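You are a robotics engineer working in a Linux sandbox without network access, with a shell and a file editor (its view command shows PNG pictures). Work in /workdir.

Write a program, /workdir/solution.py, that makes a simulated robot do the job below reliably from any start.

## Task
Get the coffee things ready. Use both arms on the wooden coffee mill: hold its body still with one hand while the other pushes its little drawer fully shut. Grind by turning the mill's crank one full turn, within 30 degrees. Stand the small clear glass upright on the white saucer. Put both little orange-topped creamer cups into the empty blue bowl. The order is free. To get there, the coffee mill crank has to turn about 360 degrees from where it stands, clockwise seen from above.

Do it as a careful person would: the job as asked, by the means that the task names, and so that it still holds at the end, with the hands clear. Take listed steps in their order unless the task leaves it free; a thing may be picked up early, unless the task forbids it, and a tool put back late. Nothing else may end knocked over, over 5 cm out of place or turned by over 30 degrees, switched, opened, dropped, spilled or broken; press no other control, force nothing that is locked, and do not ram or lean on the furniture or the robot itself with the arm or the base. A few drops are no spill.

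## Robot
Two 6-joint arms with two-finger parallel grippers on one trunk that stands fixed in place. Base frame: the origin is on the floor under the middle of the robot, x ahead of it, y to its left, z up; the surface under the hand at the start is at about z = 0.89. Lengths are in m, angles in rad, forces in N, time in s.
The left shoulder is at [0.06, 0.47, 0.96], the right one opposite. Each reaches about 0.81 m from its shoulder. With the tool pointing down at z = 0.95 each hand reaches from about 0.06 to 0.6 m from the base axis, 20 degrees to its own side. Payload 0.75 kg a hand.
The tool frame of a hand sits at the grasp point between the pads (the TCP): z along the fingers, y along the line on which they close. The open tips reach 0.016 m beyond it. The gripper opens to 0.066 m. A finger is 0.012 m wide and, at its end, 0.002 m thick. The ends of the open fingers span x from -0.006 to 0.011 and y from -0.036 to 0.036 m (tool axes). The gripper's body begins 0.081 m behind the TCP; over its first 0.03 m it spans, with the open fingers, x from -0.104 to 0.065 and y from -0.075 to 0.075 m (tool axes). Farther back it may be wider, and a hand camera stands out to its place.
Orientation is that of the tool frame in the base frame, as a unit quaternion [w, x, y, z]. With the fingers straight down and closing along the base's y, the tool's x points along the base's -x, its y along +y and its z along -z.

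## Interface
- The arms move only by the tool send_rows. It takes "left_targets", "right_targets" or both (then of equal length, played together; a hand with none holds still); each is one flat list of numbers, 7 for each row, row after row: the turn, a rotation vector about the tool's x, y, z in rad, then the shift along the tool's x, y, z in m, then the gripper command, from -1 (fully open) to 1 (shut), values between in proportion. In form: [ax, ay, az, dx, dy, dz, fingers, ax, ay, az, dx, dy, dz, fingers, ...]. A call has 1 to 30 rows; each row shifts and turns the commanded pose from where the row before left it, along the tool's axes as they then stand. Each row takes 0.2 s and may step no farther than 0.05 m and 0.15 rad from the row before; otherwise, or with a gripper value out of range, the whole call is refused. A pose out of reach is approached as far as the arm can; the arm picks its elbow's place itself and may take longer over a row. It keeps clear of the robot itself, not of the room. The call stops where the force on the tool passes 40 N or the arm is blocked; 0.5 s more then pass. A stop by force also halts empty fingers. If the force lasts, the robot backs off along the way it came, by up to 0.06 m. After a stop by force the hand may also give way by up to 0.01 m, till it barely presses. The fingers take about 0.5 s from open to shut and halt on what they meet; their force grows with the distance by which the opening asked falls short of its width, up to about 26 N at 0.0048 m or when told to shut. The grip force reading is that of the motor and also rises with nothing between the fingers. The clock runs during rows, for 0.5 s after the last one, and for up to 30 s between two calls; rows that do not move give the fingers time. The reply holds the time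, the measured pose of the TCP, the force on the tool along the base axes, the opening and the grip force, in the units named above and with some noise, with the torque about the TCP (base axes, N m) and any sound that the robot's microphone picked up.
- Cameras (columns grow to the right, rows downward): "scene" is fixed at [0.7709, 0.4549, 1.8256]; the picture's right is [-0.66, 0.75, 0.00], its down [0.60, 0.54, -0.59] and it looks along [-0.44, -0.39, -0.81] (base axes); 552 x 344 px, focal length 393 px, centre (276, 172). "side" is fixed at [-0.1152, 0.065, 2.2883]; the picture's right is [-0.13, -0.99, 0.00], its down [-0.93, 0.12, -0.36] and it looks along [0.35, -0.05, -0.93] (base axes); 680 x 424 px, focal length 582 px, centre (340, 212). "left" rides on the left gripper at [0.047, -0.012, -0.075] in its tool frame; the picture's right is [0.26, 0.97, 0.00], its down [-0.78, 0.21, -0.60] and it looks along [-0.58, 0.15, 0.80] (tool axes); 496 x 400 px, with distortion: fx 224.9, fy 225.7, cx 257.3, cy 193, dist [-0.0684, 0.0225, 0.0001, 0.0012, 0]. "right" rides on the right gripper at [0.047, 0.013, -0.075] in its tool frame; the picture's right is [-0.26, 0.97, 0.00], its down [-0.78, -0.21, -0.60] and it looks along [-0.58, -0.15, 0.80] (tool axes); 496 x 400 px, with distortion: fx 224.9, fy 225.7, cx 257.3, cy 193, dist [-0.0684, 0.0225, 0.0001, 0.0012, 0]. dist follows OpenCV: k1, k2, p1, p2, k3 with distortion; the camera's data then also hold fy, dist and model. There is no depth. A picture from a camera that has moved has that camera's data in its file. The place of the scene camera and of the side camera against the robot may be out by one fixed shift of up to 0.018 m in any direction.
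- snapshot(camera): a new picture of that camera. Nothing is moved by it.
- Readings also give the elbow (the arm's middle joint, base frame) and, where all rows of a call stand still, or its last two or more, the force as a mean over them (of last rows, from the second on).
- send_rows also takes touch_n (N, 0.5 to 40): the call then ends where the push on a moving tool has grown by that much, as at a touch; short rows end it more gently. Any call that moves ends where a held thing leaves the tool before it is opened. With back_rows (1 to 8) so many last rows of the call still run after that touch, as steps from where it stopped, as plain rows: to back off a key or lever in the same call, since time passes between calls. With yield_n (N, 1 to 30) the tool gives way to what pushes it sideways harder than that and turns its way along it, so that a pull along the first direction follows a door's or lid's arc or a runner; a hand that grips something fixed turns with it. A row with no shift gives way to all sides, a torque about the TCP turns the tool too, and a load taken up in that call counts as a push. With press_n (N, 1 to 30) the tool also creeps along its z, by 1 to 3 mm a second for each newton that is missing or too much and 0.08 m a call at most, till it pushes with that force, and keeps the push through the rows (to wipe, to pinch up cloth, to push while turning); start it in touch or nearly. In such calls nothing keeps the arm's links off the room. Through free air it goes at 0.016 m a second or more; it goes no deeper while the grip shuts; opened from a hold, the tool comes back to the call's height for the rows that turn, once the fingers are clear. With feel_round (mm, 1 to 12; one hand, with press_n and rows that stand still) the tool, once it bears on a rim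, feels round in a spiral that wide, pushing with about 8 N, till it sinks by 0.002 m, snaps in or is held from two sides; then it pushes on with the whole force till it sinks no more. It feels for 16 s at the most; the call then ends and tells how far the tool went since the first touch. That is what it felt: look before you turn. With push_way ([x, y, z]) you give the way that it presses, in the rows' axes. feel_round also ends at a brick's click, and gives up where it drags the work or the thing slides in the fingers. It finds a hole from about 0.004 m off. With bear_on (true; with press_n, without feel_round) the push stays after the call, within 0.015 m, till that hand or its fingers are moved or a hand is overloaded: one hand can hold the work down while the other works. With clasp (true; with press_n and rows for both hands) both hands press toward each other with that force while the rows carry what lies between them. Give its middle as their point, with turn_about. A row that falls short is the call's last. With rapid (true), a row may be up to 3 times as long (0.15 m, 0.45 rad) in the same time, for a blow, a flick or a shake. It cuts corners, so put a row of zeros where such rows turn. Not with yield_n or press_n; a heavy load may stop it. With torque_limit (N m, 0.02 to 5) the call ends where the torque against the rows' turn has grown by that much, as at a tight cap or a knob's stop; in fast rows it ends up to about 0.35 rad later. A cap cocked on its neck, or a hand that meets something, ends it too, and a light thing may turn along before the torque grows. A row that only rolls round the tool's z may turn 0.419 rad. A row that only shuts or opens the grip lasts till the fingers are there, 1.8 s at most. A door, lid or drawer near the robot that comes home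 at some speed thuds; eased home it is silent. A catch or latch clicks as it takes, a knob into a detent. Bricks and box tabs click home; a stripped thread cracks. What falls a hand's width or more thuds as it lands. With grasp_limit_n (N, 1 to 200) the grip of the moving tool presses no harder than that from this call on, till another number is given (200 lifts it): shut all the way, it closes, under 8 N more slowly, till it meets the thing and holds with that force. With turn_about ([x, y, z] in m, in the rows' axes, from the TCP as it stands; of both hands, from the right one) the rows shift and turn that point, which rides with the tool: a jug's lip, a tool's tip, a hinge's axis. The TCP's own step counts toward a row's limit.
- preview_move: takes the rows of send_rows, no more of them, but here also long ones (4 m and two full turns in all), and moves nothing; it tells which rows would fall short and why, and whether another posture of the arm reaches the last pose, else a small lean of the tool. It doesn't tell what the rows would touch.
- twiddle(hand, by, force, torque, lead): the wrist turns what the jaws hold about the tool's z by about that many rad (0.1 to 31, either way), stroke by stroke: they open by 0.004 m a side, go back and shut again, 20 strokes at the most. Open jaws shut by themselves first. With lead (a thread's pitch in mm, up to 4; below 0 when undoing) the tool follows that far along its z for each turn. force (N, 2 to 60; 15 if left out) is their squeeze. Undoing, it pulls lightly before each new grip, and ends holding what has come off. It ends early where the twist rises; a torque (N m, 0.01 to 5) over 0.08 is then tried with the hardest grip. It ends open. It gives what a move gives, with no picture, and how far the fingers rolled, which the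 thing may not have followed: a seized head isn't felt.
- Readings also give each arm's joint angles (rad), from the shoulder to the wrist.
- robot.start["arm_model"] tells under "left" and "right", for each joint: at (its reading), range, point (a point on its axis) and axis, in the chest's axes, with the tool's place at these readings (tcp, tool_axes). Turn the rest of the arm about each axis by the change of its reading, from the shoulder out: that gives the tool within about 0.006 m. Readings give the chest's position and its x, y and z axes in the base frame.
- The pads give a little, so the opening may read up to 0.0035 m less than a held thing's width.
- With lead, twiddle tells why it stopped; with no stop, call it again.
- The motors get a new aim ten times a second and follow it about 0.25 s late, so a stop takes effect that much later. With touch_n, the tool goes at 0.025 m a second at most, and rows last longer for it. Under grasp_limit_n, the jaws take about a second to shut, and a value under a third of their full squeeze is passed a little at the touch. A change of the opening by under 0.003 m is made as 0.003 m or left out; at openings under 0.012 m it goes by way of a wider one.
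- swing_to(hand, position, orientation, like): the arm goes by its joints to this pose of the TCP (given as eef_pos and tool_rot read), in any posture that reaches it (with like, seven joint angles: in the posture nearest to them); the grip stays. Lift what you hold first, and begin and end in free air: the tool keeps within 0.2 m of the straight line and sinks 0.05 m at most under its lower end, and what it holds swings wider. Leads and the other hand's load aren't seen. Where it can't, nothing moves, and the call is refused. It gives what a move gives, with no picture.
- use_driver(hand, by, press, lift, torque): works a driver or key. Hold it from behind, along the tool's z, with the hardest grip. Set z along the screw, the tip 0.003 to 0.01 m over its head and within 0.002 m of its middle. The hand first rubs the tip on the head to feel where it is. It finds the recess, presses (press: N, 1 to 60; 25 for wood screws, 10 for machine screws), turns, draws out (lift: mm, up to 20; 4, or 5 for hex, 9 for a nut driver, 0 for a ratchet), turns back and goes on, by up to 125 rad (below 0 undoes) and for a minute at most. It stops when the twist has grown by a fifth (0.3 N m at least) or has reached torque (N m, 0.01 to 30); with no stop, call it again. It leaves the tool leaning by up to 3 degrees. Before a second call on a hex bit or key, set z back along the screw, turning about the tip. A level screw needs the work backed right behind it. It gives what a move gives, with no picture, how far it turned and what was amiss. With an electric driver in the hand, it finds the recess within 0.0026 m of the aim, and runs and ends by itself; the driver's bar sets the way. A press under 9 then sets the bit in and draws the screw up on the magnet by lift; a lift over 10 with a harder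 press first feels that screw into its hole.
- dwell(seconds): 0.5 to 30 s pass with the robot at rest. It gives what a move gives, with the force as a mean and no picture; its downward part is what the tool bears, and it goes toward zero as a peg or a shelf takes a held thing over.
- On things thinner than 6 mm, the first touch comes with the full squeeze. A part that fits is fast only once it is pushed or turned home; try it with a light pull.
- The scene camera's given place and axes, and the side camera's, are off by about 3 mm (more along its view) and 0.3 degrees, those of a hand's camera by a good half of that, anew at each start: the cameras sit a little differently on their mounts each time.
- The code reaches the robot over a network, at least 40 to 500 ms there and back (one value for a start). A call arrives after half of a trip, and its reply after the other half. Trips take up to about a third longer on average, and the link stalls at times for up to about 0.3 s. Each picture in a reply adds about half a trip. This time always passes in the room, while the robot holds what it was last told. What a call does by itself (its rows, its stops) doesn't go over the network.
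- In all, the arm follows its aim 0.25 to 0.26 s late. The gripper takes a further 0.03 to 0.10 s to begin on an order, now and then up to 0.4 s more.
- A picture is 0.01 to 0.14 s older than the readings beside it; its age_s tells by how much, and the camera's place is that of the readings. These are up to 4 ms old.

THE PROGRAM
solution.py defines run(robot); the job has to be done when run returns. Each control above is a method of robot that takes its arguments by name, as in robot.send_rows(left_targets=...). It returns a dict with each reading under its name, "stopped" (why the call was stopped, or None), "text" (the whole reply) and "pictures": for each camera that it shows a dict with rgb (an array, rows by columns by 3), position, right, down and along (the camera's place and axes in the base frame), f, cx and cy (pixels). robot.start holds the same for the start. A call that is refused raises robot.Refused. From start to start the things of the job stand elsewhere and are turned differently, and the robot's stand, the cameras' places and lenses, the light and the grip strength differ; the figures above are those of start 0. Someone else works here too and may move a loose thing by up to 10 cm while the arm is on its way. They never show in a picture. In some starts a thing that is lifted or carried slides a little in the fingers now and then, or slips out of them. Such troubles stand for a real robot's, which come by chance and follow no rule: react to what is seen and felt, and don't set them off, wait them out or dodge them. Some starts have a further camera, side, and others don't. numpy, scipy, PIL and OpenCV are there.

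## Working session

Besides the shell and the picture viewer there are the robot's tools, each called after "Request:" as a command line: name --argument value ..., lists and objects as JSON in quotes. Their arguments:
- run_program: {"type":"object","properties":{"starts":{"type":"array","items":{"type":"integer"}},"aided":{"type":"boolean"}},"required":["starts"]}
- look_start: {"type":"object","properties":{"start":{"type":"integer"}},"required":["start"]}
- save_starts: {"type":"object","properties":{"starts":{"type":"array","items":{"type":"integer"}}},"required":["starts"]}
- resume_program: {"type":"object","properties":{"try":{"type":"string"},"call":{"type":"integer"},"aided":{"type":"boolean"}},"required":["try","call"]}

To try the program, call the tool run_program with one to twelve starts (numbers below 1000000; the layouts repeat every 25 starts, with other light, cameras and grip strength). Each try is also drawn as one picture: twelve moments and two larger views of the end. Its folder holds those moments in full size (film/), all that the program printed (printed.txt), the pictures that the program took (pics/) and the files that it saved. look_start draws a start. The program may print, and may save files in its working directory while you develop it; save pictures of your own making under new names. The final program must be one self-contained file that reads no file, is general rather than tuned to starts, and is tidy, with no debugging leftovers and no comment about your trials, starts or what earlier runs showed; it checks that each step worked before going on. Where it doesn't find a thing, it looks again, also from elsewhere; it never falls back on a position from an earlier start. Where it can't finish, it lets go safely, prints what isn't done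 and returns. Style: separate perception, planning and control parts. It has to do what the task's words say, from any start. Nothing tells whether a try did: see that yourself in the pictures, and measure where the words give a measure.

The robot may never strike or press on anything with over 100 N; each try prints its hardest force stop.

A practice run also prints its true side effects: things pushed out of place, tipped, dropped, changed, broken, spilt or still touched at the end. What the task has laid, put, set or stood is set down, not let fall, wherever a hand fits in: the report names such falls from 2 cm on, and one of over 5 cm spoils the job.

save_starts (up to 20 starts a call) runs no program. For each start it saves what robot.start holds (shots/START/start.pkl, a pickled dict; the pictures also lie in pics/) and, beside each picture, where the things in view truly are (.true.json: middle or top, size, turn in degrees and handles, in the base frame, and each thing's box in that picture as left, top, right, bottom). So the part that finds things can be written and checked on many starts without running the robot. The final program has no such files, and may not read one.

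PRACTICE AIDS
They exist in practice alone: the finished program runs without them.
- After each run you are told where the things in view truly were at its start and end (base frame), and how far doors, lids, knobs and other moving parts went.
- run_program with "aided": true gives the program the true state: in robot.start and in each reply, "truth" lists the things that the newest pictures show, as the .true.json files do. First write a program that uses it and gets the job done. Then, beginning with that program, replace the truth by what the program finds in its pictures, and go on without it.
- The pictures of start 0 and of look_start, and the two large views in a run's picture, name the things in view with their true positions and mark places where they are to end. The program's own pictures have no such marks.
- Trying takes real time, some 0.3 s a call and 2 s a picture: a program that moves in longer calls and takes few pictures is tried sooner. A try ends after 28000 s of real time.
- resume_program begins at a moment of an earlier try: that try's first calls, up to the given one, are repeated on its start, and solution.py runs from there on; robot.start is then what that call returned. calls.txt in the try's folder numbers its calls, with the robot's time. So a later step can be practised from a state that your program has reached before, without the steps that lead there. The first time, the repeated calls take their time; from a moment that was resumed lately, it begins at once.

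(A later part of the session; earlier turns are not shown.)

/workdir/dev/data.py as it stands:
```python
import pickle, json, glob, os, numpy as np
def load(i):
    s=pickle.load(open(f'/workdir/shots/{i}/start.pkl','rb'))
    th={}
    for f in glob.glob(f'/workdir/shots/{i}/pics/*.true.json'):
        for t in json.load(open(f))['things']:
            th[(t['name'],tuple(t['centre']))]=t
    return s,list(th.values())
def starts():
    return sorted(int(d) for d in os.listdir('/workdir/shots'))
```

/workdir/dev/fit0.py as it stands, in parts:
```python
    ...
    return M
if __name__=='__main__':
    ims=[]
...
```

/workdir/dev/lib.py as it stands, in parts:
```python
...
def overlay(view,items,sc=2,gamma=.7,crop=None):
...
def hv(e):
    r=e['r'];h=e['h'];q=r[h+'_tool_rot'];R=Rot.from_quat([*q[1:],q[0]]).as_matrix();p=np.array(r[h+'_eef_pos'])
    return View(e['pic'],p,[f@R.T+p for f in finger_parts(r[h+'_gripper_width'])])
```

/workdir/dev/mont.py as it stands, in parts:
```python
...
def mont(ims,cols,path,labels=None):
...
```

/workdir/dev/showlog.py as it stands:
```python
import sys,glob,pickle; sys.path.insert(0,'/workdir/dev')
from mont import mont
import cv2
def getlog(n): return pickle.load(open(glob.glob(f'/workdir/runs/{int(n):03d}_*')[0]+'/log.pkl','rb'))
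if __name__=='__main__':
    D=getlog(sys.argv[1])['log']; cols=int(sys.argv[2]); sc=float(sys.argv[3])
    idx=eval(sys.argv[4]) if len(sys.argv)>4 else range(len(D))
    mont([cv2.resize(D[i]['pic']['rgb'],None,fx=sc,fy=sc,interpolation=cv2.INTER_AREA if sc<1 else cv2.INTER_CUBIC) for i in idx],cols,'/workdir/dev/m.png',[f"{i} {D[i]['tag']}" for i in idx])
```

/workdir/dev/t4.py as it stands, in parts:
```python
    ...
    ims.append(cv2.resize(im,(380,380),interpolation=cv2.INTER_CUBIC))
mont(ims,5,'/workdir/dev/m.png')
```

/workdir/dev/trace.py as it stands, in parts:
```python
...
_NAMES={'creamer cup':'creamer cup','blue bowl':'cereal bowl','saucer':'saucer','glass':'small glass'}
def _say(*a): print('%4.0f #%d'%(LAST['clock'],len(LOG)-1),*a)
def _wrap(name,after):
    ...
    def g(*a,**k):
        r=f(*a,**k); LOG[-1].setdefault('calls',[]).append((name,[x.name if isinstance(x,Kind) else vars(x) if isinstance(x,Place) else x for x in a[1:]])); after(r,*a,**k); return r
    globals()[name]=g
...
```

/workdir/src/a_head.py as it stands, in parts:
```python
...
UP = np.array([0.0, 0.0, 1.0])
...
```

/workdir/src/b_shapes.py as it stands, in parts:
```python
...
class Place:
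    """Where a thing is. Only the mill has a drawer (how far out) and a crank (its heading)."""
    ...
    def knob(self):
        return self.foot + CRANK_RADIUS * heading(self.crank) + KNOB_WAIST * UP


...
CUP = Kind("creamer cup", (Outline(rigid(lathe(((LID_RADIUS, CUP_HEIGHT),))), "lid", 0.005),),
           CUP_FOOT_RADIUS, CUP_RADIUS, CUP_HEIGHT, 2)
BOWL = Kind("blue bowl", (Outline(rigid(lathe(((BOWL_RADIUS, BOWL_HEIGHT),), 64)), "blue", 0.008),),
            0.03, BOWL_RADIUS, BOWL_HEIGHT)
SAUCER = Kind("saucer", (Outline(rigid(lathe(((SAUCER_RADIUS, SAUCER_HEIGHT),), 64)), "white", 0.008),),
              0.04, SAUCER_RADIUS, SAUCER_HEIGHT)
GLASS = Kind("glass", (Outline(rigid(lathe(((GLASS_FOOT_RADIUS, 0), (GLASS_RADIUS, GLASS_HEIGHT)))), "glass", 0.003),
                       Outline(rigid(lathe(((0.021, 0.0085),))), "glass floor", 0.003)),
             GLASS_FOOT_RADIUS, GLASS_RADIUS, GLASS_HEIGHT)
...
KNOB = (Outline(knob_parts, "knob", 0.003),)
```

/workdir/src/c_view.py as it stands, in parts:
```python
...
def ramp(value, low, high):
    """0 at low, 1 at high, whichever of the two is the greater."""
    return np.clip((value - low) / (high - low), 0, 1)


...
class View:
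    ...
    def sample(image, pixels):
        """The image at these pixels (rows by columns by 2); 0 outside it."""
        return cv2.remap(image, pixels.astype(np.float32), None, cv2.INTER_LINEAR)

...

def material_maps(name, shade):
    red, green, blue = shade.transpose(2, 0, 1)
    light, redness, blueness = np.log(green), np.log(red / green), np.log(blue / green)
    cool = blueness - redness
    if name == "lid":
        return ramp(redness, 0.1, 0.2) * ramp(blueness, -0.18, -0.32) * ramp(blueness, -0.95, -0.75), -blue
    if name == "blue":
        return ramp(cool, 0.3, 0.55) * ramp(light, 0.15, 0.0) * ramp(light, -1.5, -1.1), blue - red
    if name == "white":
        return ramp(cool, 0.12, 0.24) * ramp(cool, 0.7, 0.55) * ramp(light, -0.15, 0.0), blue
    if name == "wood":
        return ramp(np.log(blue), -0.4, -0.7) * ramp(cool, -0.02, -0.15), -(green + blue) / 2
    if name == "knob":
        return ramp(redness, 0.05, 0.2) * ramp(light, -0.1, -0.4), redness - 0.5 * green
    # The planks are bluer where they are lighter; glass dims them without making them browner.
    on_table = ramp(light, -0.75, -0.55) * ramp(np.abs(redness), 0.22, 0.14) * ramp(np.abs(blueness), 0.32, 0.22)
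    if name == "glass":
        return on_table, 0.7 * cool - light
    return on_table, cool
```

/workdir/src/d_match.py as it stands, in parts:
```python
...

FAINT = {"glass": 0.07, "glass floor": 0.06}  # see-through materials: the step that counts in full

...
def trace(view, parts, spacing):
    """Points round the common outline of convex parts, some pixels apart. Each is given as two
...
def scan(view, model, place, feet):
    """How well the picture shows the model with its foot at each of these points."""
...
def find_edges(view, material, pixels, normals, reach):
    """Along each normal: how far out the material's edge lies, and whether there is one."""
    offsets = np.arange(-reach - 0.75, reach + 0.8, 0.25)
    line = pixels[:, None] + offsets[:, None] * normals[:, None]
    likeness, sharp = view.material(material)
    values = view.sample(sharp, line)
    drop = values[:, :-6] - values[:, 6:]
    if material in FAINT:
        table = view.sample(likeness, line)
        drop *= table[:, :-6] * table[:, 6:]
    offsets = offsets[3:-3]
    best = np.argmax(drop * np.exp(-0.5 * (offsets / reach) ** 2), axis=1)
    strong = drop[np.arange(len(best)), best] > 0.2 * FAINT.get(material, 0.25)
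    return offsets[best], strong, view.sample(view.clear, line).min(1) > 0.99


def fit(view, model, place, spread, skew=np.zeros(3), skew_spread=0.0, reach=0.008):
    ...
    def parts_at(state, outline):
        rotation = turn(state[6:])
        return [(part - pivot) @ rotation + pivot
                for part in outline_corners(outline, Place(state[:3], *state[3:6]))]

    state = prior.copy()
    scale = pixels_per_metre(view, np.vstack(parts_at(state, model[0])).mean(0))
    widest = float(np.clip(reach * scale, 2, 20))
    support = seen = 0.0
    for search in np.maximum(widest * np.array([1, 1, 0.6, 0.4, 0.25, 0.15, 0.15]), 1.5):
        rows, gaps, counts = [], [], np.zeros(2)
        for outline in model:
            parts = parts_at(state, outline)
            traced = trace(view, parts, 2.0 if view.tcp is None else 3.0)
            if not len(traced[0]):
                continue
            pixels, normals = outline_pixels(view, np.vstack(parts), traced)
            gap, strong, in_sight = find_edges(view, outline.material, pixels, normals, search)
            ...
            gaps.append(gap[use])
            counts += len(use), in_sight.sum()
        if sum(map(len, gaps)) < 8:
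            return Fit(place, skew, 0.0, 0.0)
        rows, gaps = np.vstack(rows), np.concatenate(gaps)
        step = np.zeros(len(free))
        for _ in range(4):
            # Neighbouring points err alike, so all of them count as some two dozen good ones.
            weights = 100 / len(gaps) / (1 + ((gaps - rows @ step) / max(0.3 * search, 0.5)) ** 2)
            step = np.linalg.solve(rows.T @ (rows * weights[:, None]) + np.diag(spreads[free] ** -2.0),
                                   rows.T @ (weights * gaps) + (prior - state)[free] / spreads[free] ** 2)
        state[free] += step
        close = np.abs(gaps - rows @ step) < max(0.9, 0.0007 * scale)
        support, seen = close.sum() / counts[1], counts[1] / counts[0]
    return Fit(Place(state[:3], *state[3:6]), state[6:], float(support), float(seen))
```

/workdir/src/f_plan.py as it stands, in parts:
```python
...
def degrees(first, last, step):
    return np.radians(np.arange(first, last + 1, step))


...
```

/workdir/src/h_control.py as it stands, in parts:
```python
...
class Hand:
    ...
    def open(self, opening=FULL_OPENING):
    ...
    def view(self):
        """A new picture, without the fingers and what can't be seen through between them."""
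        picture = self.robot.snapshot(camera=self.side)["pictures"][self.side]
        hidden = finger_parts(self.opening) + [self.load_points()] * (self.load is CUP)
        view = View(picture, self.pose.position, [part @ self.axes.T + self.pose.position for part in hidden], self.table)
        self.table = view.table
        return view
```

Request:
run_program --starts '[0,3]' --aided true

```text
start 0: the program ran to its end; ended at 557 s after 298 calls; force stops 0; side effects: none; picture: runs/015_start0/film.png
truly, at the start (base frame, m): hand coffee mill middle [0.45, -0.005, 0.981], turned -150.0 degrees; coffee mill drawer middle [0.416, 0.054, 0.924], slid to 0.06 (shut 0.0, open 0.08); coffee mill crank middle [0.4, -0.034, 1.103], turned to -0.0 degrees (shut 0.0, open 360.0); small glass middle [0.381, -0.38, 0.935], turned 81.0 degrees; saucer middle [0.502, -0.236, 0.902], turned -28.0 degrees; creamer cup middle [0.408, 0.245, 0.911], turned 146.0 degrees; cereal bowl middle [0.596, 0.251, 0.92], turned -22.0 degrees; creamer cup middle [0.337, 0.357, 0.911], turned -107.0 degrees; basting brush middle [0.565, -0.586, 0.897], turned 90.0 degrees
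truly, at the end (base frame, m): hand coffee mill middle [0.45, -0.005, 0.981], turned -150.0 degrees; coffee mill drawer middle [0.416, 0.054, 0.924], slid to 0.06 (shut 0.0, open 0.08); coffee mill crank middle [0.402, -0.036, 1.103], turned to 356.5 degrees (shut 0.0, open 360.0); small glass middle [0.488, -0.244, 0.94], turned 93.0 degrees; saucer middle [0.502, -0.236, 0.902], turned -28.0 degrees; creamer cup middle [0.57, 0.262, 0.927], turned 165.0 degrees; cereal bowl middle [0.595, 0.251, 0.92], turned -24.0 degrees; creamer cup middle [0.611, 0.244, 0.918], turned -108.0 degrees; basting brush middle [0.565, -0.586, 0.897], turned 90.0 degrees
truly, parts that move: coffee mill drawer slides from 0 (shut) to 80 (open) mm: 60 at the start, 60 to 60 on the way, 60 at the end; coffee mill crank turns from 0 (shut) to 360 (open) degrees: -0 at the start, -0 to 356.5 on the way, 356.5 at the end; thermometer button slides from 0 (shut) to 4 (open) mm: -0 at the start, -0 to -0 on the way, -0 at the end; kitchen scale tare button slides from 0 (shut) to 2 (open) mm: -0 at the start, -0 to -0 on the way, -0 at the end; churn paddle turns from 0 (shut) to 360 (open) degrees: -0 at the start, -0 to -0 on the way, -0 at the end; butter churn lid turns from 0 (shut) to 100 (open) degrees: -0 at the start, -0 to -0 on the way, -0 at the end; butter churn crank turns from 0 (shut) to 360 (open) degrees: -0 at the start, -0 to -0 on the way, -0 at the end
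is no longer in front of the hand
 136 #21 mill ([-6, 8, 5], 'yaw 121 dr 58.9/60.0')
 140 #22 mill ([-2, 2, 7], 'yaw 121 dr 58.9/60.0')
 143 #23 crank 0/-0
 148 #24 mill None
Setback: the coffee mill is no longer in front of the hand
Not done: the mill's drawer is not shut
 153 #25 mill ([-1, 2, 8], 'yaw 120 dr 58.9/60.0')
 156 #26 crank 0/-0
 161 #27 knob ([3, -2, -3], 'cr 358/-0')
 170 #27 shut right 0.0253 tilt 44 z 235
 183 #28 knob ([8, 6, -5], 'cr 64/61')
 192 #28 shut right 0.0242 tilt 59 z 234
 211 #29 mill ([0, -3, 2], 'yaw 120 dr 58.9/60.0')
 217 #30 knob ([3, 6, -8], 'cr 118/120')
 228 #30 shut left 0.0228 tilt 50 z 222
 241 #31 knob ([4, 7, -11], 'cr 173/177')
 252 #31 shut left 0.023 tilt 65 z 223
 273 #32 mill ([-1, 1, 6], 'yaw 120 dr 58.9/60.0')
 278 #33 knob ([-1, -6, 2], 'cr 237/235')
 290 #33 shut right 0.0253 tilt 50 z 243
 304 #34 knob ([9, -1, 1], 'cr 296/298')
 313 #34 shut right 0.0253 tilt 39 z 236
 326 #35 mill ([-1, 3, 9], 'yaw 120 dr 58.9/60.0')
 329 #36 crank None
 332 #37 crank 341/345
 338 #38 knob False
Setback: the crank's knob is not in front of the hand
 342 #39 mill ([0, 2, 8], 'yaw 120 dr 58.9/60.0')
 345 #40 crank None
 348 #41 crank 342/345
 354 #42 knob ([-3, 6, -4], 'cr 347/345')
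 358 #43 mill ([-1, 2, 8], 'yaw 120 dr 58.9/60.0')
 361 #44 crank None
 364 #45 crank 342/345
 369 #46 knob ([-3, 6, -4], 'cr 347/345')
 373 #47 mill ([0, 3, 8], 'yaw 120 dr 58.9/60.0')
 376 #48 crank None
 379 #49 crank 341/345
 385 #50 knob ([-4, 6, -4], 'cr 347/345')
Setback: the crank doesn't come round
 389 #51 mill ([0, 2, 9], 'yaw 120 dr 58.9/60.0')
 392 #52 crank None
 394 #53 crank 341/345
 400 #54 knob ([-4, 6, -4], 'cr 347/345')
 404 #55 mill ([0, 2, 8], 'yaw 120 dr 58.9/60.0')
 407 #56 crank None
 410 #57 crank 341/345
 415 #58 knob ([22, -20, -20], 'cr 320/345')
 428 #58 shut right 0.0 tilt 29 z 217
Setback: the fingers missed the crank's knob
Not done: the crank has not gone round
 436 #59 saucer [[-3, 0, 3]]
 436 #59 glass []
 439 #60 glass [[-4, 0, 7]]
 442 #61 glass [[-6, 1, 8]]
 445 #62 glass [[11, 4, 5]]
 454 #62 shut right 0.0506 tilt 37 z 65
 459 #63 saucer [[-5, -1, 4]]
 470 #63 press True 13 lag 3
 477 #64 saucer [[-3, -1, 3]]
 477 #64 glass []
Setback: the glass doesn't stand on the saucer
 485 #67 saucer [[-4, 0, 3]]
 485 #67 glass []
 493 #68 glass []
 500 #71 glass []
 506 #72 glass []
 511 #73 glass []
 528 #76 glass []
Setback: the glass is not to be seen
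 553 #81 saucer [[-3, 0, 3]]
 553 #81 glass [[-3, 0, 12]]

start 3: the program ran to its end; ended at 385 s after 239 calls; force stops 0; side effects: none; picture: runs/015_start3/film.png
truly, at the start (base frame, m): hand coffee mill middle [0.556, 0.05, 0.981], turned -150.0 degrees; coffee mill drawer middle [0.522, 0.109, 0.924], slid to 0.06 (shut 0.0, open 0.08); coffee mill crank middle [0.506, 0.021, 1.103], turned to -0.0 degrees (shut 0.0, open 360.0); small glass middle [0.345, -0.152, 0.935], turned 170.0 degrees; saucer middle [0.56, -0.215, 0.902], turned -162.0 degrees; creamer cup middle [0.536, 0.297, 0.911], turned 1.0 degrees; cereal bowl middle [0.757, 0.234, 0.92], turned 171.0 degrees; creamer cup middle [0.464, 0.237, 0.911], turned 168.0 degrees; basting brush middle [0.565, -0.436, 0.897], turned 90.0 degrees; oil dish middle [0.565, -0.61, 0.908], turned 90.0 degrees
truly, at the end (base frame, m): hand coffee mill middle [0.556, 0.05, 0.981], turned -150.0 degrees; coffee mill drawer middle [0.552, 0.057, 0.924], slid to 0.0 (shut 0.0, open 0.08); coffee mill crank middle [0.508, 0.017, 1.103], turned to 355.8 degrees (shut 0.0, open 360.0); small glass middle [0.351, -0.158, 0.935], turned 166.0 degrees; saucer middle [0.56, -0.215, 0.902], turned -162.0 degrees; creamer cup middle [0.536, 0.297, 0.911], turned 1.0 degrees; cereal bowl middle [0.757, 0.234, 0.92], turned 171.0 degrees; creamer cup middle [0.465, 0.203, 0.911], turned -90.0 degrees; basting brush middle [0.565, -0.436, 0.897], turned 90.0 degrees; oil dish middle [0.565, -0.61, 0.908], turned 90.0 degrees
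truly, parts that move: coffee mill drawer slides from 0 (shut) to 80 (open) mm: 60 at the start, -0 to 60 on the way, 0 at the end; coffee mill crank turns from 0 (shut) to 360 (open) degrees: -0 at the start, -0.8 to 355.8 on the way, 355.8 at the end; thermometer button slides from 0 (shut) to 4 (open) mm: -0 at the start, -0 to -0 on the way, -0 at the end; kitchen scale tare button slides from 0 (shut) to 2 (open) mm: -0 at the start, -0 to -0 on the way, -0 at the end; churn paddle turns from 0 (shut) to 360 (open) degrees: -0 at the start, -0 to -0 on the way, -0 at the end; butter churn lid turns from 0 (shut) to 100 (open) degrees: -0 at the start, -0 to -0 on the way, -0 at the end; butter churn crank turns from 0 (shut) to 360 (open) degrees: -0 at the start, -0 to -0 on the way, -0 at the end
, -1]]
  17 #5 creamer cup []
Setback: the creamer cup is no longer in front of the hand
  27 #8 blue bowl [[-3, -5, 3]]
  27 #8 inbowl 0
  29 #9 creamer cup [[-5, -3, 4], [-2, -5, 3]]
  33 #10 creamer cup [[-2, 6, 1]]
  35 #11 creamer cup []
Setback: the creamer cup is no longer in front of the hand
  46 #14 blue bowl [[-3, -5, 3]]
  46 #14 inbowl 0
  48 #15 creamer cup [[-3, -7, 2], [0, -10, 2]]
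  53 #16 creamer cup [[-10, -13, -1]]
  54 #17 creamer cup []
Setback: the creamer cup is no longer in front of the hand
Not done: the creamer cups are not in the bowl
  65 #20 mill ([1, 7, 4], 'yaw 119 dr 59.6/60.0')
  68 #21 mill ([2, 5, 1], 'yaw 118 dr 59.6/60.0')
  70 #22 crank 1/-0
  74 #23 mill ([-6, 11, -8], 'yaw 120 dr 59.6/60.0')
  85 #23 press True 7 lag 4
  88 #23 shut right 0.0087 tilt 70 z 103
  92 #24 mill ([-3, -1, 3], 'yaw 119 dr 59.6/60.0')
 106 #24 press True 8 lag 6
 119 #25 mill ([3, 7, 5], 'yaw 119 dr -0.5/0.0')
 128 #26 mill ([-5, -9, 4], 'yaw 118 dr -0.5/0.0')
 131 #27 crank 356/0
 134 #28 knob ([-2, 3, 1], 'cr 359/0')
 143 #28 shut left 0.0241 tilt 55 z 239
 156 #29 knob ([-5, -8, -2], 'cr 56/58')
 164 #29 shut left 0.0235 tilt 50 z 234
 176 #30 knob ([-3, -1, -6], 'cr 111/112')
 185 #30 shut left 0.0227 tilt 65 z 228
 196 #31 knob ([-1, -2, -4], 'cr 167/170')
 206 #31 shut left 0.0249 tilt 70 z 231
 217 #32 knob ([4, 5, -3], 'cr 205/222')
 227 #32 shut left 0.0238 tilt 80 z 233
 241 #33 mill ([4, 4, 1], 'yaw 118 dr -0.5/0.0')
 245 #34 knob ([-16, -8, -3], 'cr 244/244')
 254 #34 shut right 0.0227 tilt 80 z 229
 267 #35 knob ([5, 2, -5], 'cr 305/304')
 275 #35 shut right 0.0227 tilt 60 z 230
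 290 #36 mill ([-6, -10, 4], 'yaw 118 dr -0.5/0.0')
 292 #37 crank 329/337
 295 #38 knob ([0, 8, 2], 'cr 333/337')
 304 #38 shut left 0.0224 tilt 60 z 240
 313 #39 mill ([-5, -10, 4], 'yaw 117 dr -0.5/0.0')
 315 #40 crank 352/356
 322 #41 saucer [[0, 1, -4]]
 322 #41 glass []
 325 #42 glass [[2, 3, -1]]
 327 #43 glass [[-3, 6, 2]]
 329 #44 glass []
Setback: the glass is no longer in front of the hand
 339 #47 saucer [[0, 1, -5]]
 339 #47 glass []
 341 #48 glass [[2, 2, -1]]
 344 #49 glass [[-2, 6, 2]]
 346 #50 glass [[10, 22, -4]]
 353 #50 shut right 0.047 tilt 37 z 57
Setback: the fingers missed the glass
 364 #53 saucer [[0, 1, -5]]
 364 #53 glass []
 366 #54 glass [[2, 2, -1]]
 369 #55 glass [[-3, 5, 2]]
 371 #56 glass [[10, 21, -5]]
 378 #56 shut right 0.047 tilt 37 z 57
Setback: the fingers missed the glass
Not done: the glass is not on the saucer
```

```bash
cd /workdir/dev && cat > rp.py <<'P'
from lib import *
KINDS={k.name:k for k in (CUP,BOWL,SAUCER,GLASS)}
_c={}
def runlog(tag):
    if tag not in _c:
        n,s=tag.split('_'); _c[tag]=pickle.load(open(f'/workdir/runs/{int(n):03d}_start{s}/log.pkl','rb'))['log']
    return _c[tag]
FITS=[]; _fit=fit
def fit(view,model,*a,**k):
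    r=_fit(view,model,*a,**k); FITS.append((model,r,a[0])); return r
import lib; lib.fit=fit
def arg(a): return KINDS[a] if isinstance(a,str) else Place(**a) if isinstance(a,dict) else a
def replay(tag,i):
    e=runlog(tag)[i]; v=hv(e); FITS.clear(); res=[]
    for c in e.get('calls',[]):
        res.append((c[0],getattr(lib,c[0])(v,*map(arg,c[1]),**(c[2] if len(c)>2 else {}))))
    return e,v,res
if __name__=='__main__':
    ims=[];labs=[]
    for spec in sys.argv[3:]:
        tag,idx=spec.split(':')
        for i in eval('['+idx+']'):
            e,v,res=replay(tag,i)
            print(tag,i,[(n,r is not None and r!=[]) for n,r in res],[('%.2f %.2f'%(f.support,f.seen),np.degrees(f.skew).round(1).tolist(),((f.place.foot-p.foot)*1e3).round().tolist()) for m,f,p in FITS])
            im=overlay(v,[(m,f.place,f.skew,(0,255,0)) for m,f,p in FITS]+[(m,p,np.zeros(3),(255,0,0)) for m,f,p in FITS],2)
            im=im[:int(800*.75)]
            ims.append(cv2.resize(im,None,fx=float(sys.argv[2])/2,fy=float(sys.argv[2])/2,interpolation=cv2.INTER_AREA)[::-1,::-1].copy()); labs.append(f'{tag} {i}')
    mont(ims,int(sys.argv[1]),'/workdir/dev/m.png',labs)
P
python - <<'P'
s=open('/workdir/dev/trace.py').read()
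s=s.replace("def _say(*a): print('%4.0f #%d'%(LAST['clock'],len(LOG)-1),*a)","_TR=open('trace.txt','w'); _print=print\ndef _say(*a): _print('%4.0f #%d'%(LAST['clock'],len(LOG)-1),*a,file=_TR,flush=True)\ndef print(*a): _say(*a); _print('%.0f'%LAST['clock'],*a)")
s=s.replace("for x in a[1:]]))","for x in a[1:]],k))")
open('/workdir/dev/trace.py','w').write(s)
P
head -22 ../runs/015_start0/printed.txt; python rp.py 3 1.05 15_0:16,36,38,58,62,64 15_3:5,11,16,44,50,23
```

```text
   8 #2 blue bowl [[0, 1, -2]]
   8 #2 inbowl 0
  12 #3 creamer cup [[-2, -3, 0]]
  15 #4 creamer cup [[-2, -1, 1]]
  17 #5 creamer cup [[-1, 0, 1]]
  27 #5 shut left 0.0462 tilt 22 z 35
  34 #6 blue bowl [[1, 2, -2]]
  48 #7 blue bowl [[0, 0, -2]]
  48 #7 inbowl 1
  51 #8 creamer cup [[-1, -1, 1]]
  56 #9 creamer cup [[-1, 1, 0]]
  58 #10 creamer cup [[-1, 2, 1]]
  70 #10 shut left 0.0465 tilt 22 z 34
  76 #11 blue bowl [[1, 2, -2]]
  88 #12 blue bowl [[0, 0, -2]]
  88 #12 inbowl 2
  96 #13 mill ([-6, 8, 4], 'yaw 121 dr 59.7/60.0')
 100 #14 mill ([-1, 3, 7], 'yaw 120 dr 59.7/60.0')
 103 #15 crank 360/-0
 108 #16 mill None
Setback: the coffee mill is no longer in front of the hand
 117 #17 mill ([-6, 9, 5], 'yaw 121 dr 59.2/60.0')
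15_0 16 [('locate_mill', False)] [('0.52 0.44', [1.4, 0.1, -0.7], [1.0, -6.0, 1.0])]
15_0 36 [('locate_crank', False)] [('0.34 1.00', [0.0, 0.0, 0.0], [11.0, 19.0, -16.0])]
15_0 38 [('locate_knob', False)] [('0.50 1.00', [0.0, 0.0, 0.0], [15.0, 9.0, -19.0])]Traceback (most recent call last):
  File "/workdir/dev/rp.py", line 24, in <module>
    print(tag,i,[(n,r is not None and r!=[]) for n,r in res],[('%.2f %.2f'%(f.support,f.seen),np.degrees(f.skew).round(1).tolist(),((f.place.foot-p.foot)*1e3).round().tolist()) for m,f,p in FITS])
                                      ^^^^^
ValueError: operands could not be broadcast together with shapes (3,) (0,) 
```

View /workdir/dev/m.png

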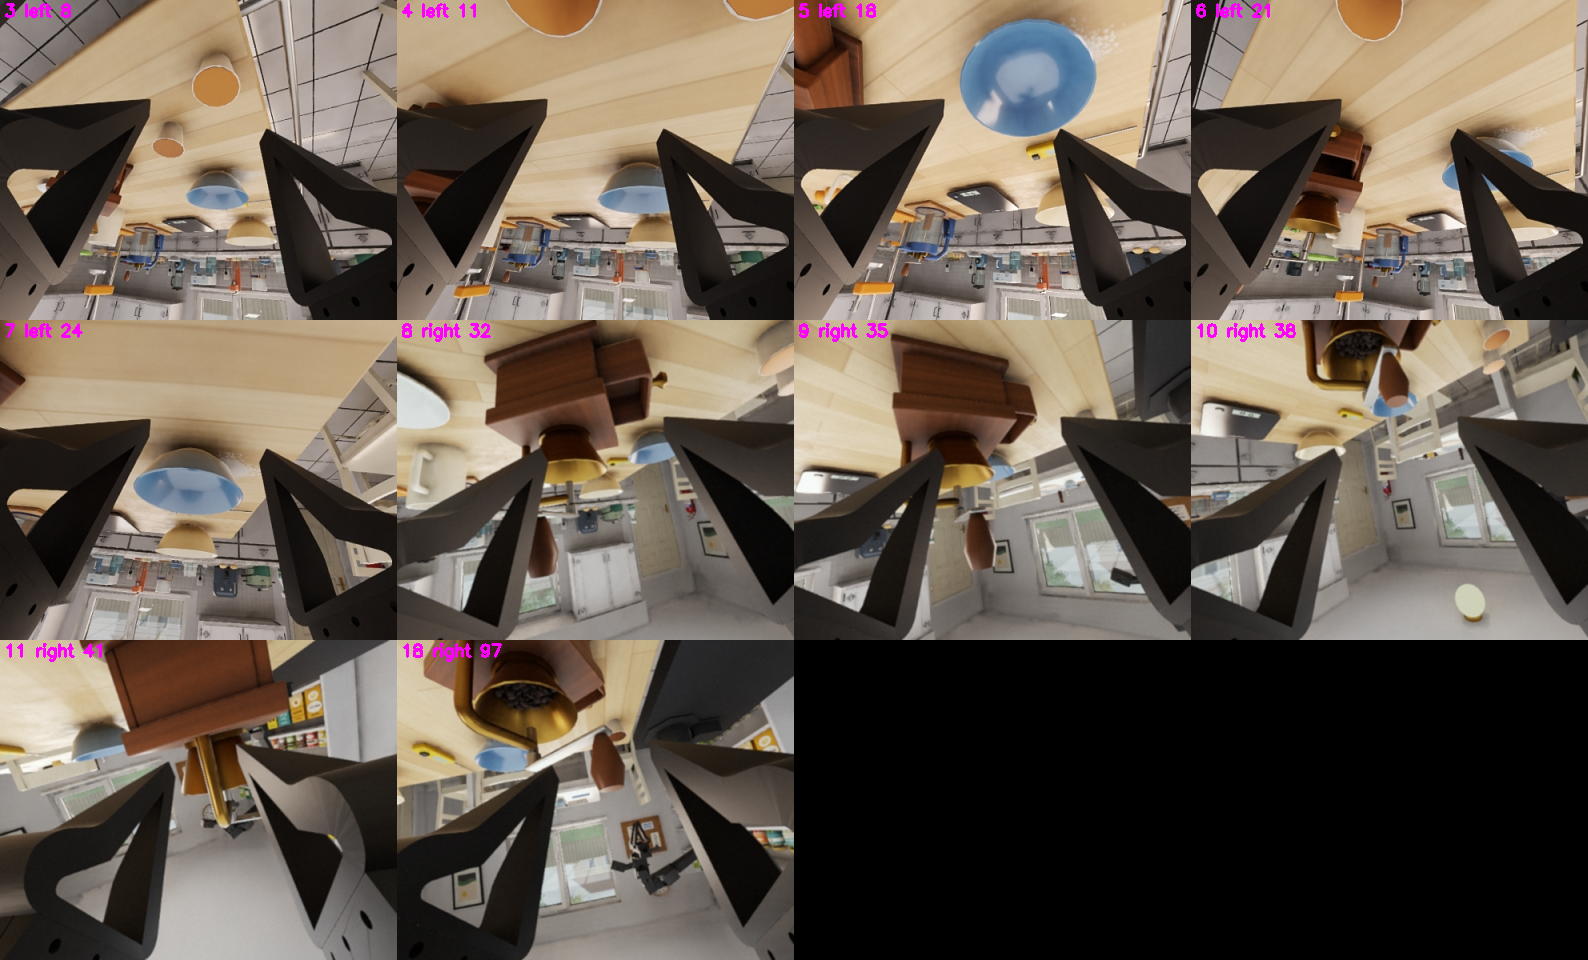

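```bash
cd /workdir/dev && sed -i 's/r is not None and r!=\[\]/r is not None and not (isinstance(r,list) and not r)/' rp.py && rm m.png && python rp.py 3 1.05 15_0:16,36,38,58,62,64 15_3:5,11,16,44,50,23
```

```text
15_0 16 [('locate_mill', False)] [('0.52 0.44', [1.4, 0.1, -0.7], [1.0, -6.0, 1.0])]
15_0 36 [('locate_crank', False)] [('0.34 1.00', [0.0, 0.0, 0.0], [11.0, 19.0, -16.0])]
15_0 38 [('locate_knob', False)] [('0.50 1.00', [0.0, 0.0, 0.0], [15.0, 9.0, -19.0])]
15_0 58 [('locate_knob', True)] [('0.58 1.00', [0.0, 0.0, 0.0], [16.0, 10.0, -20.0])]
15_0 62 [('locate', True)] [('0.59 1.00', [1.2, -4.8, -0.0], [12.0, 3.0, -3.0])]
15_0 64 [('locate', True), ('locate', False)] [('1.00 0.98', [-1.0, 2.3, 0.1], [-10.0, -4.0, 3.0]), ('0.53 0.92', [-1.9, 7.5, 0.8], [-12.0, -3.0, -3.0])]
15_3 5 [('locate', False)] []
15_3 11 [('locate', False)] []
15_3 16 [('locate', True)] [('1.00 1.00', [-0.3, 0.8, -0.6], [5.0, -1.0, -3.0])]
15_3 44 [('locate', False)] [('0.54 1.00', [4.1, -2.7, 0.1], [8.0, 10.0, -2.0])]
15_3 50 [('locate', True)] [('0.63 1.00', [3.8, -0.2, -0.0], [7.0, 11.0, -6.0])]
15_3 23 [('locate_mill', True)] [('0.74 0.35', [0.8, 0.9, 0.9], [-0.0, -12.0, -10.0])]
```

View /workdir/dev/m.png

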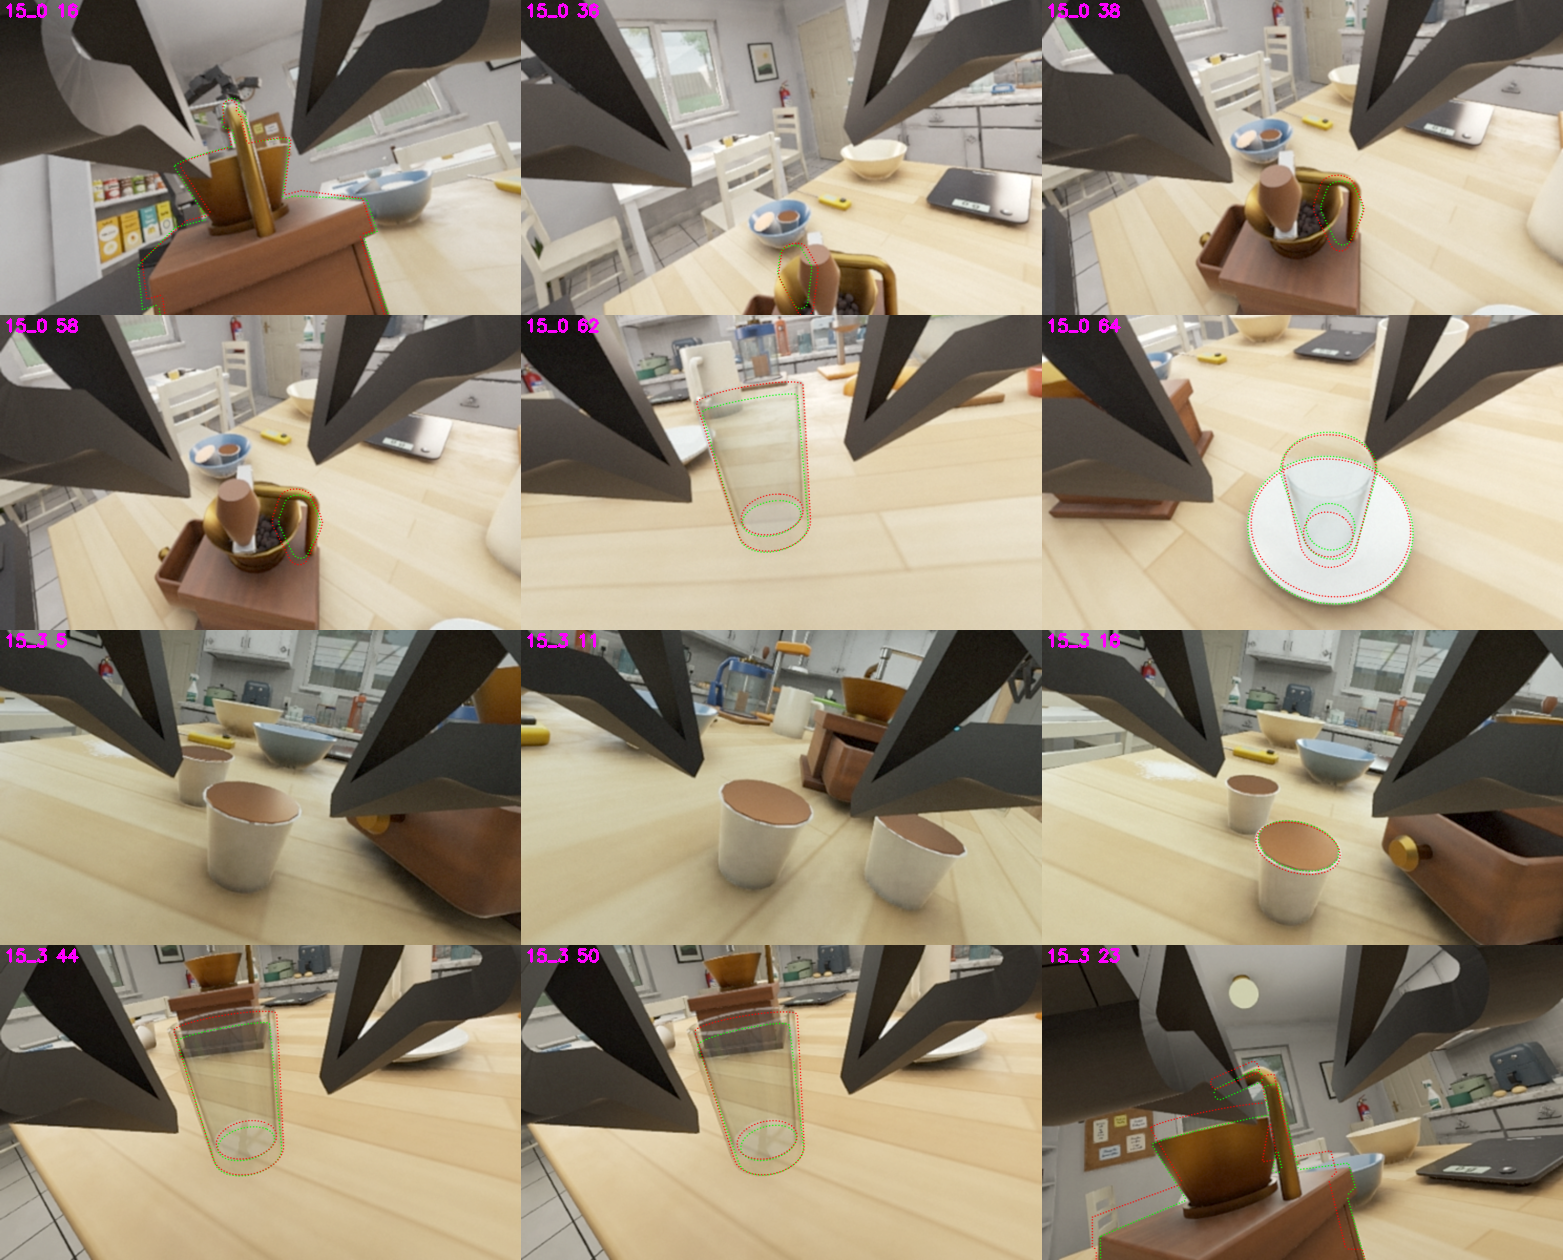

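```bash
cd /workdir/dev && cat > t18.py <<'P'
from rp import *
ims=[]
def feats(v):
    sh=cv2.GaussianBlur(v.rgb,(0,0),.7)/v.table; r,g,b=sh.transpose(2,0,1); return np.log(g),np.log(r/g),np.log(b/g)
for tag,i,box in (('15_0',38,(170,0,330,160)),('15_0',27,(170,0,330,160)),('15_3',33,(170,0,330,160)),('15_3',34,(170,60,330,220)),('15_3',5,(170,30,330,190)),('15_0',62,(170,60,330,220)),('15_3',50,(200,70,360,230)),('15_0',64,(140,20,300,180))):
    e=runlog(tag)[i]; v=hv(e); l,r,b=feats(v); x0,y0,x1,y1=box; c=lambda a:a[y0:y1,x0:x1][::-1,::-1]
    g=lambda a,lo,hi:cv2.applyColorMap((255*ramp(c(a),lo,hi)).astype(np.uint8),cv2.COLORMAP_TURBO)[:,:,::-1]
    if i in(62,50,64): row=[c(e['pic']['rgb']),g(l,-.3,.3),g(b-r,-.1,.5)]
    else: row=[c(e['pic']['rgb']),g(r,-.1,.7),g(b,-1.2,.4)]
    ims+=[cv2.resize(np.ascontiguousarray(x),None,fx=1.6,fy=1.6,interpolation=cv2.INTER_CUBIC) for x in row]
mont(ims,6,'m.png',['']*len(ims))
P
python t18.py
```

```text
(no output)
```

View /workdir/dev/m.png

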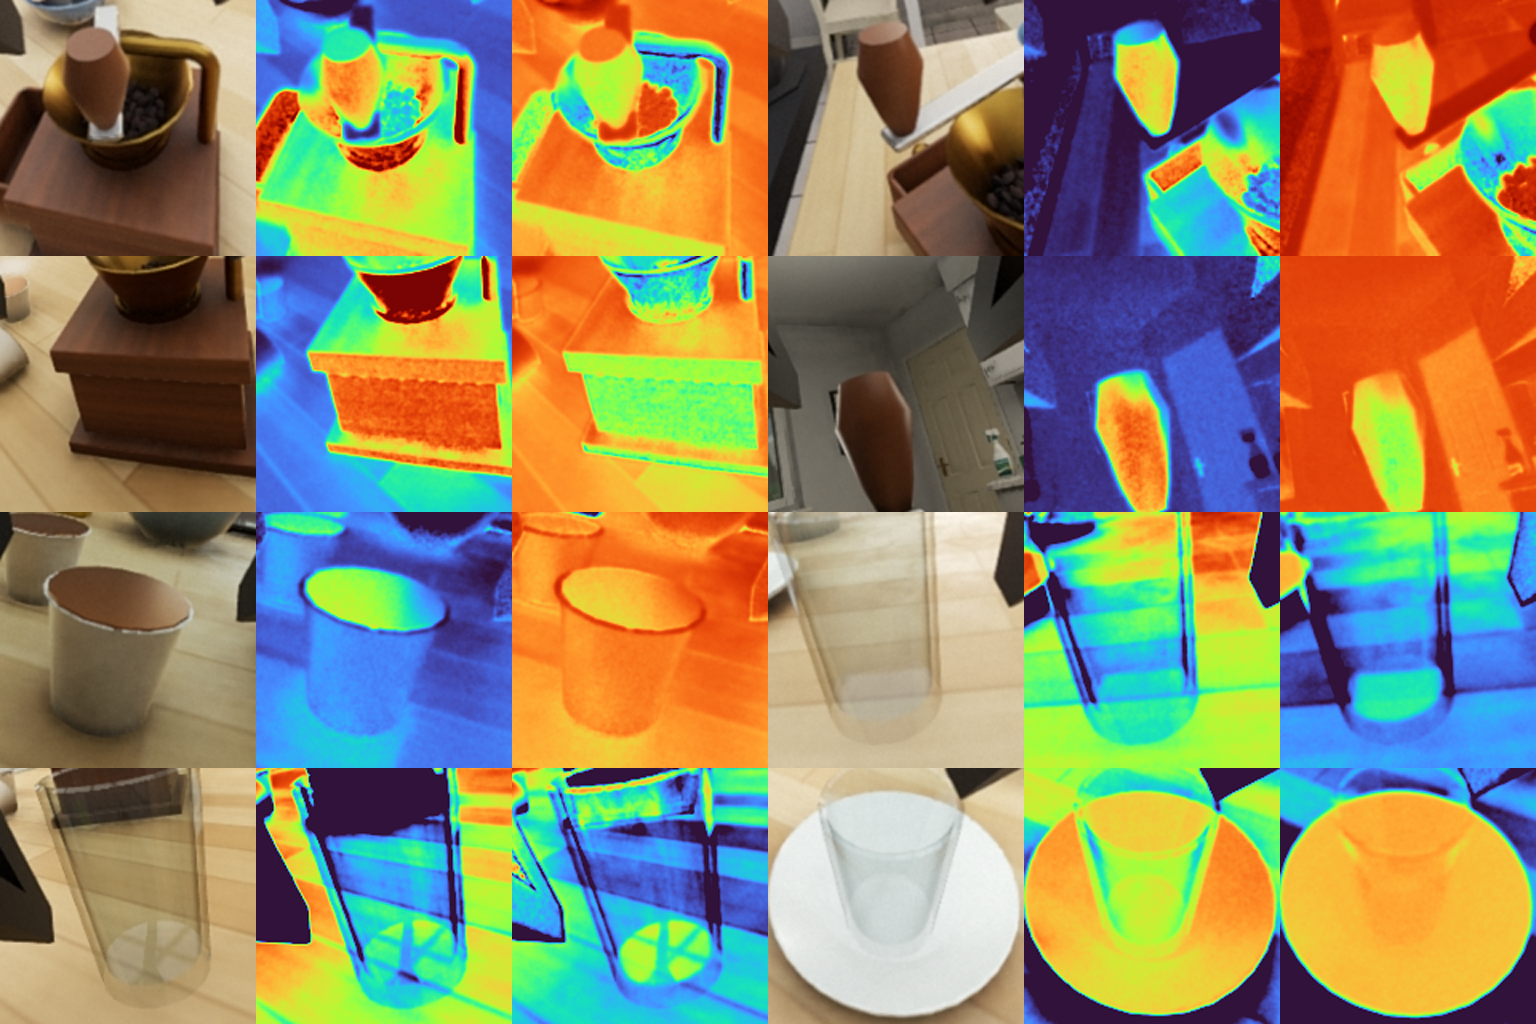

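```bash
cd /workdir && python - <<'P'
s=open('src/c_view.py').read()
a=s.index('def material_maps(')
s=s[:a]+'''def material_maps(name, shade):
    red, green, blue = shade.transpose(2, 0, 1)
    light, redness, blueness = np.log(green), np.log(red / green), np.log(blue / green)
    cool = blueness - redness
    not_brass = ramp(blueness, -0.95, -0.75)
    if name == "lid":
        return ramp(redness, 0.1, 0.2) * ramp(blueness, -0.18, -0.32) * not_brass, -blue
    if name == "shiny lid":  # seen from low down it mirrors the room, and goes pale
        return ramp(redness, 0.06, 0.14) * not_brass, np.minimum(redness, 0.3) - 0.5 * blue
    if name == "blue":
        return ramp(cool, 0.3, 0.55) * ramp(light, 0.15, 0.0) * ramp(light, -1.5, -1.1), blue - red
    if name == "white":
        return ramp(cool, 0.12, 0.24) * ramp(cool, 0.7, 0.55) * ramp(light, -0.15, 0.0), blue
    if name == "wood":
        return ramp(np.log(blue), -0.4, -0.7) * ramp(cool, -0.02, -0.15), 0.5 * np.minimum(redness, 0.3) - (green + blue) / 2
    if name == "knob":
        tint = np.minimum(redness, redness + blueness + 0.15)
        return ramp(tint, 0.05, 0.16) * ramp(light, -0.05, -0.3), np.clip(tint, -0.1, 0.25) - 0.3 * np.maximum(green, 0.5)
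    if name == "glass on white":
        return ramp(cool, 0.1, 0.2) * ramp(light, -0.5, -0.3), -light
    # The planks are bluer where they are lighter; glass dims them without making them browner.
    on_table = ramp(light, -0.75, -0.55) * ramp(np.abs(redness), 0.22, 0.14) * ramp(np.abs(blueness), 0.32, 0.22)
    if name == "glass":
        return on_table, 0.7 * cool - light
    return on_table, cool
'''
open('src/c_view.py','w').write(s)

s=open('src/d_match.py').read()
s=s.replace('FAINT = {"glass": 0.07, "glass floor": 0.06}  # see-through materials: the step that counts in full','# See-through materials, with the step at their edge that counts in full.\nFAINT = {"glass": 0.07, "glass floor": 0.06, "glass on white": 0.05}')
s=s.replace('''    if material in FAINT:
        table = view.sample(likeness, line)
        drop *= table[:, :-6] * table[:, 6:]
    offsets = offsets[3:-3]''','''    in_sight = view.sample(view.clear, line).min(1) > 0.99
    if material in FAINT:
        ground = view.sample(likeness, line)
        drop *= ground[:, :-6] * ground[:, 6:]
        in_sight &= ground.mean(1) > 0.6
    offsets = offsets[3:-3]''').replace("return offsets[best], strong, view.sample(view.clear, line).min(1) > 0.99","return offsets[best], strong, in_sight")
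s=s.replace('''    support = seen = 0.0
''','''    blur = max(0.5, 0.0005 * scale)
    support = seen = 0.0
''')
s=s.replace("weights = 100 / len(gaps) / (1 + ((gaps - rows @ step) / max(0.3 * search, 0.5)) ** 2)","weights = 25 / len(gaps) / blur ** 2 / (1 + ((gaps - rows @ step) / max(0.3 * search, blur)) ** 2)")
s=s.replace("close = np.abs(gaps - rows @ step) < max(0.9, 0.0007 * scale)","close = np.abs(gaps - rows @ step) < 1.8 * blur")
s=s.replace("0.25, 0.15, 0.15]), 1.5):","0.25, 0.15, 0.15]), 3 * blur):")
open('src/d_match.py','w').write(s)
P
cat > dev/ev.py <<'P'
from rp import *
NAMES={'creamer cup':'creamer cup','blue bowl':'cereal bowl','saucer':'saucer','glass':'small glass'}
def tr(e,n): return [np.array(t['centre'][:2]+[t['foot_top_z'][0]]) for t in e['truth'].get(n,[])]
def err(f,T_): return (min((f-t for t in T_),key=np.linalg.norm)*1e3).round().astype(int).tolist() if T_ else '?'
def local(e,d):
    r=e['r'];h=e['h'];q=r[h+'_tool_rot'];R=Rot.from_quat([*q[1:],q[0]]).as_matrix(); y=R[:,1]; f=np.cross(y,UP)
    return [int(round(x)) for x in (np.dot(d,f),np.dot(d,y),d[2])]
def each(tags,name):
    for tag in tags:
        for i,e in enumerate(runlog(tag)):
            for c in e.get('calls',[]):
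                if c[0]==name: yield tag,i,e,[arg(a) for a in c[1]],(c[2] if len(c)>2 else {})
P
cat > dev/t19.py <<'P'
from ev import *
for name in ('locate_knob','locate_crank'):
  for tag,i,e,a,k in each(sys.argv[1:],name):
    v=hv(e); FITS.clear(); r=getattr(lib,name)(v,*a,**k); m,f,p=FITS[-1]; t=np.array(e['truth']['coffee mill crank'][0]['handles'][0])+[0,0,.005]
    print(name[7:],tag,i,e['h'][0],r is not None,'score %.2f sup %.2f seen %.2f'%(scan(v,KNOB,p,p.foot[None])[0],f.support,f.seen),'err(fwd,lat,z)',local(e,(f.place.knob()-t)*1e3))
P
cd dev && python t19.py 15_0 15_3
```

```text
knob 15_0 27 r True score 0.84 sup 0.89 seen 1.00 err(fwd,lat,z) [0, -3, 6]
knob 15_0 28 r True score 0.89 sup 0.92 seen 1.00 err(fwd,lat,z) [-2, -4, 3]
knob 15_0 30 l True score 0.81 sup 0.97 seen 1.00 err(fwd,lat,z) [-4, 2, -5]
knob 15_0 31 l True score 0.62 sup 0.90 seen 1.00 err(fwd,lat,z) [1, 5, -8]
knob 15_0 33 r True score 0.99 sup 0.99 seen 1.00 err(fwd,lat,z) [-2, 0, 9]
knob 15_0 34 r True score 0.89 sup 0.97 seen 1.00 err(fwd,lat,z) [0, -1, 7]
knob 15_0 38 r True score 0.80 sup 0.70 seen 1.00 err(fwd,lat,z) [1, 3, 8]
knob 15_0 42 r True score 0.74 sup 0.71 seen 1.00 err(fwd,lat,z) [0, 3, 9]
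knob 15_0 46 r True score 0.80 sup 0.65 seen 1.00 err(fwd,lat,z) [1, 3, 8]
knob 15_0 50 r True score 0.79 sup 0.75 seen 1.00 err(fwd,lat,z) [1, 3, 8]
knob 15_0 54 r True score 0.79 sup 0.71 seen 1.00 err(fwd,lat,z) [1, 3, 8]
knob 15_0 58 r True score 0.80 sup 0.71 seen 1.00 err(fwd,lat,z) [0, 3, 9]
knob 15_3 28 l False score 0.35 sup 0.81 seen 1.00 err(fwd,lat,z) [2, -10, 4]
knob 15_3 29 l True score 0.79 sup 0.78 seen 1.00 err(fwd,lat,z) [-6, -11, 3]
knob 15_3 30 l True score 0.67 sup 0.84 seen 1.00 err(fwd,lat,z) [-6, -9, -2]
knob 15_3 31 l True score 0.64 sup 0.99 seen 1.00 err(fwd,lat,z) [-8, -11, 0]
knob 15_3 32 l True score 0.92 sup 0.89 seen 1.00 err(fwd,lat,z) [-7, 7, 2]
knob 15_3 34 r True score 0.91 sup 0.96 seen 1.00 err(fwd,lat,z) [2, 8, -2]
knob 15_3 35 r True score 0.87 sup 0.89 seen 1.00 err(fwd,lat,z) [5, 3, -3]
knob 15_3 38 l True score 0.87 sup 0.78 seen 1.00 err(fwd,lat,z) [4, -3, 7]
crank 15_0 15 r True score 0.92 sup 0.89 seen 0.90 err(fwd,lat,z) [-1, 2, 10]
crank 15_0 19 r True score 0.91 sup 0.84 seen 0.90 err(fwd,lat,z) [-1, 2, 10]
crank 15_0 23 r True score 0.92 sup 0.91 seen 0.92 err(fwd,lat,z) [0, 2, 9]
crank 15_0 26 r True score 0.92 sup 0.91 seen 0.95 err(fwd,lat,z) [0, 2, 9]
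crank 15_0 36 r True score 0.78 sup 0.68 seen 0.85 err(fwd,lat,z) [-6, 3, 13]
crank 15_0 37 r True score 0.79 sup 0.82 seen 1.00 err(fwd,lat,z) [-5, -6, 6]
crank 15_0 40 r True score 0.81 sup 0.74 seen 0.79 err(fwd,lat,z) [-7, 2, 13]
crank 15_0 41 r True score 0.82 sup 0.81 seen 1.00 err(fwd,lat,z) [-4, -5, 6]
crank 15_0 44 r True score 0.77 sup 0.69 seen 0.83 err(fwd,lat,z) [-6, 3, 12]
crank 15_0 45 r True score 0.81 sup 0.89 seen 1.00 err(fwd,lat,z) [-8, -5, 8]
crank 15_0 48 r True score 0.79 sup 0.71 seen 0.85 err(fwd,lat,z) [-5, 2, 11]
crank 15_0 49 r True score 0.82 sup 0.80 seen 1.00 err(fwd,lat,z) [-4, -6, 6]
crank 15_0 52 r True score 0.77 sup 0.71 seen 0.86 err(fwd,lat,z) [-5, 2, 11]
crank 15_0 53 r True score 0.81 sup 0.85 seen 1.00 err(fwd,lat,z) [-6, -6, 7]
crank 15_0 56 r True score 0.76 sup 0.73 seen 0.82 err(fwd,lat,z) [-6, 2, 12]
crank 15_0 57 r True score 0.82 sup 0.81 seen 1.00 err(fwd,lat,z) [-5, -5, 6]
crank 15_3 22 r True score 0.98 sup 0.94 seen 1.00 err(fwd,lat,z) [4, 5, 4]
crank 15_3 27 l True score 0.85 sup 0.91 seen 1.00 err(fwd,lat,z) [3, -4, 9]
crank 15_3 37 l True score 0.90 sup 0.84 seen 1.00 err(fwd,lat,z) [13, -5, 6]
crank 15_3 40 l True score 0.89 sup 0.93 seen 1.00 err(fwd,lat,z) [4, -5, 8]
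```

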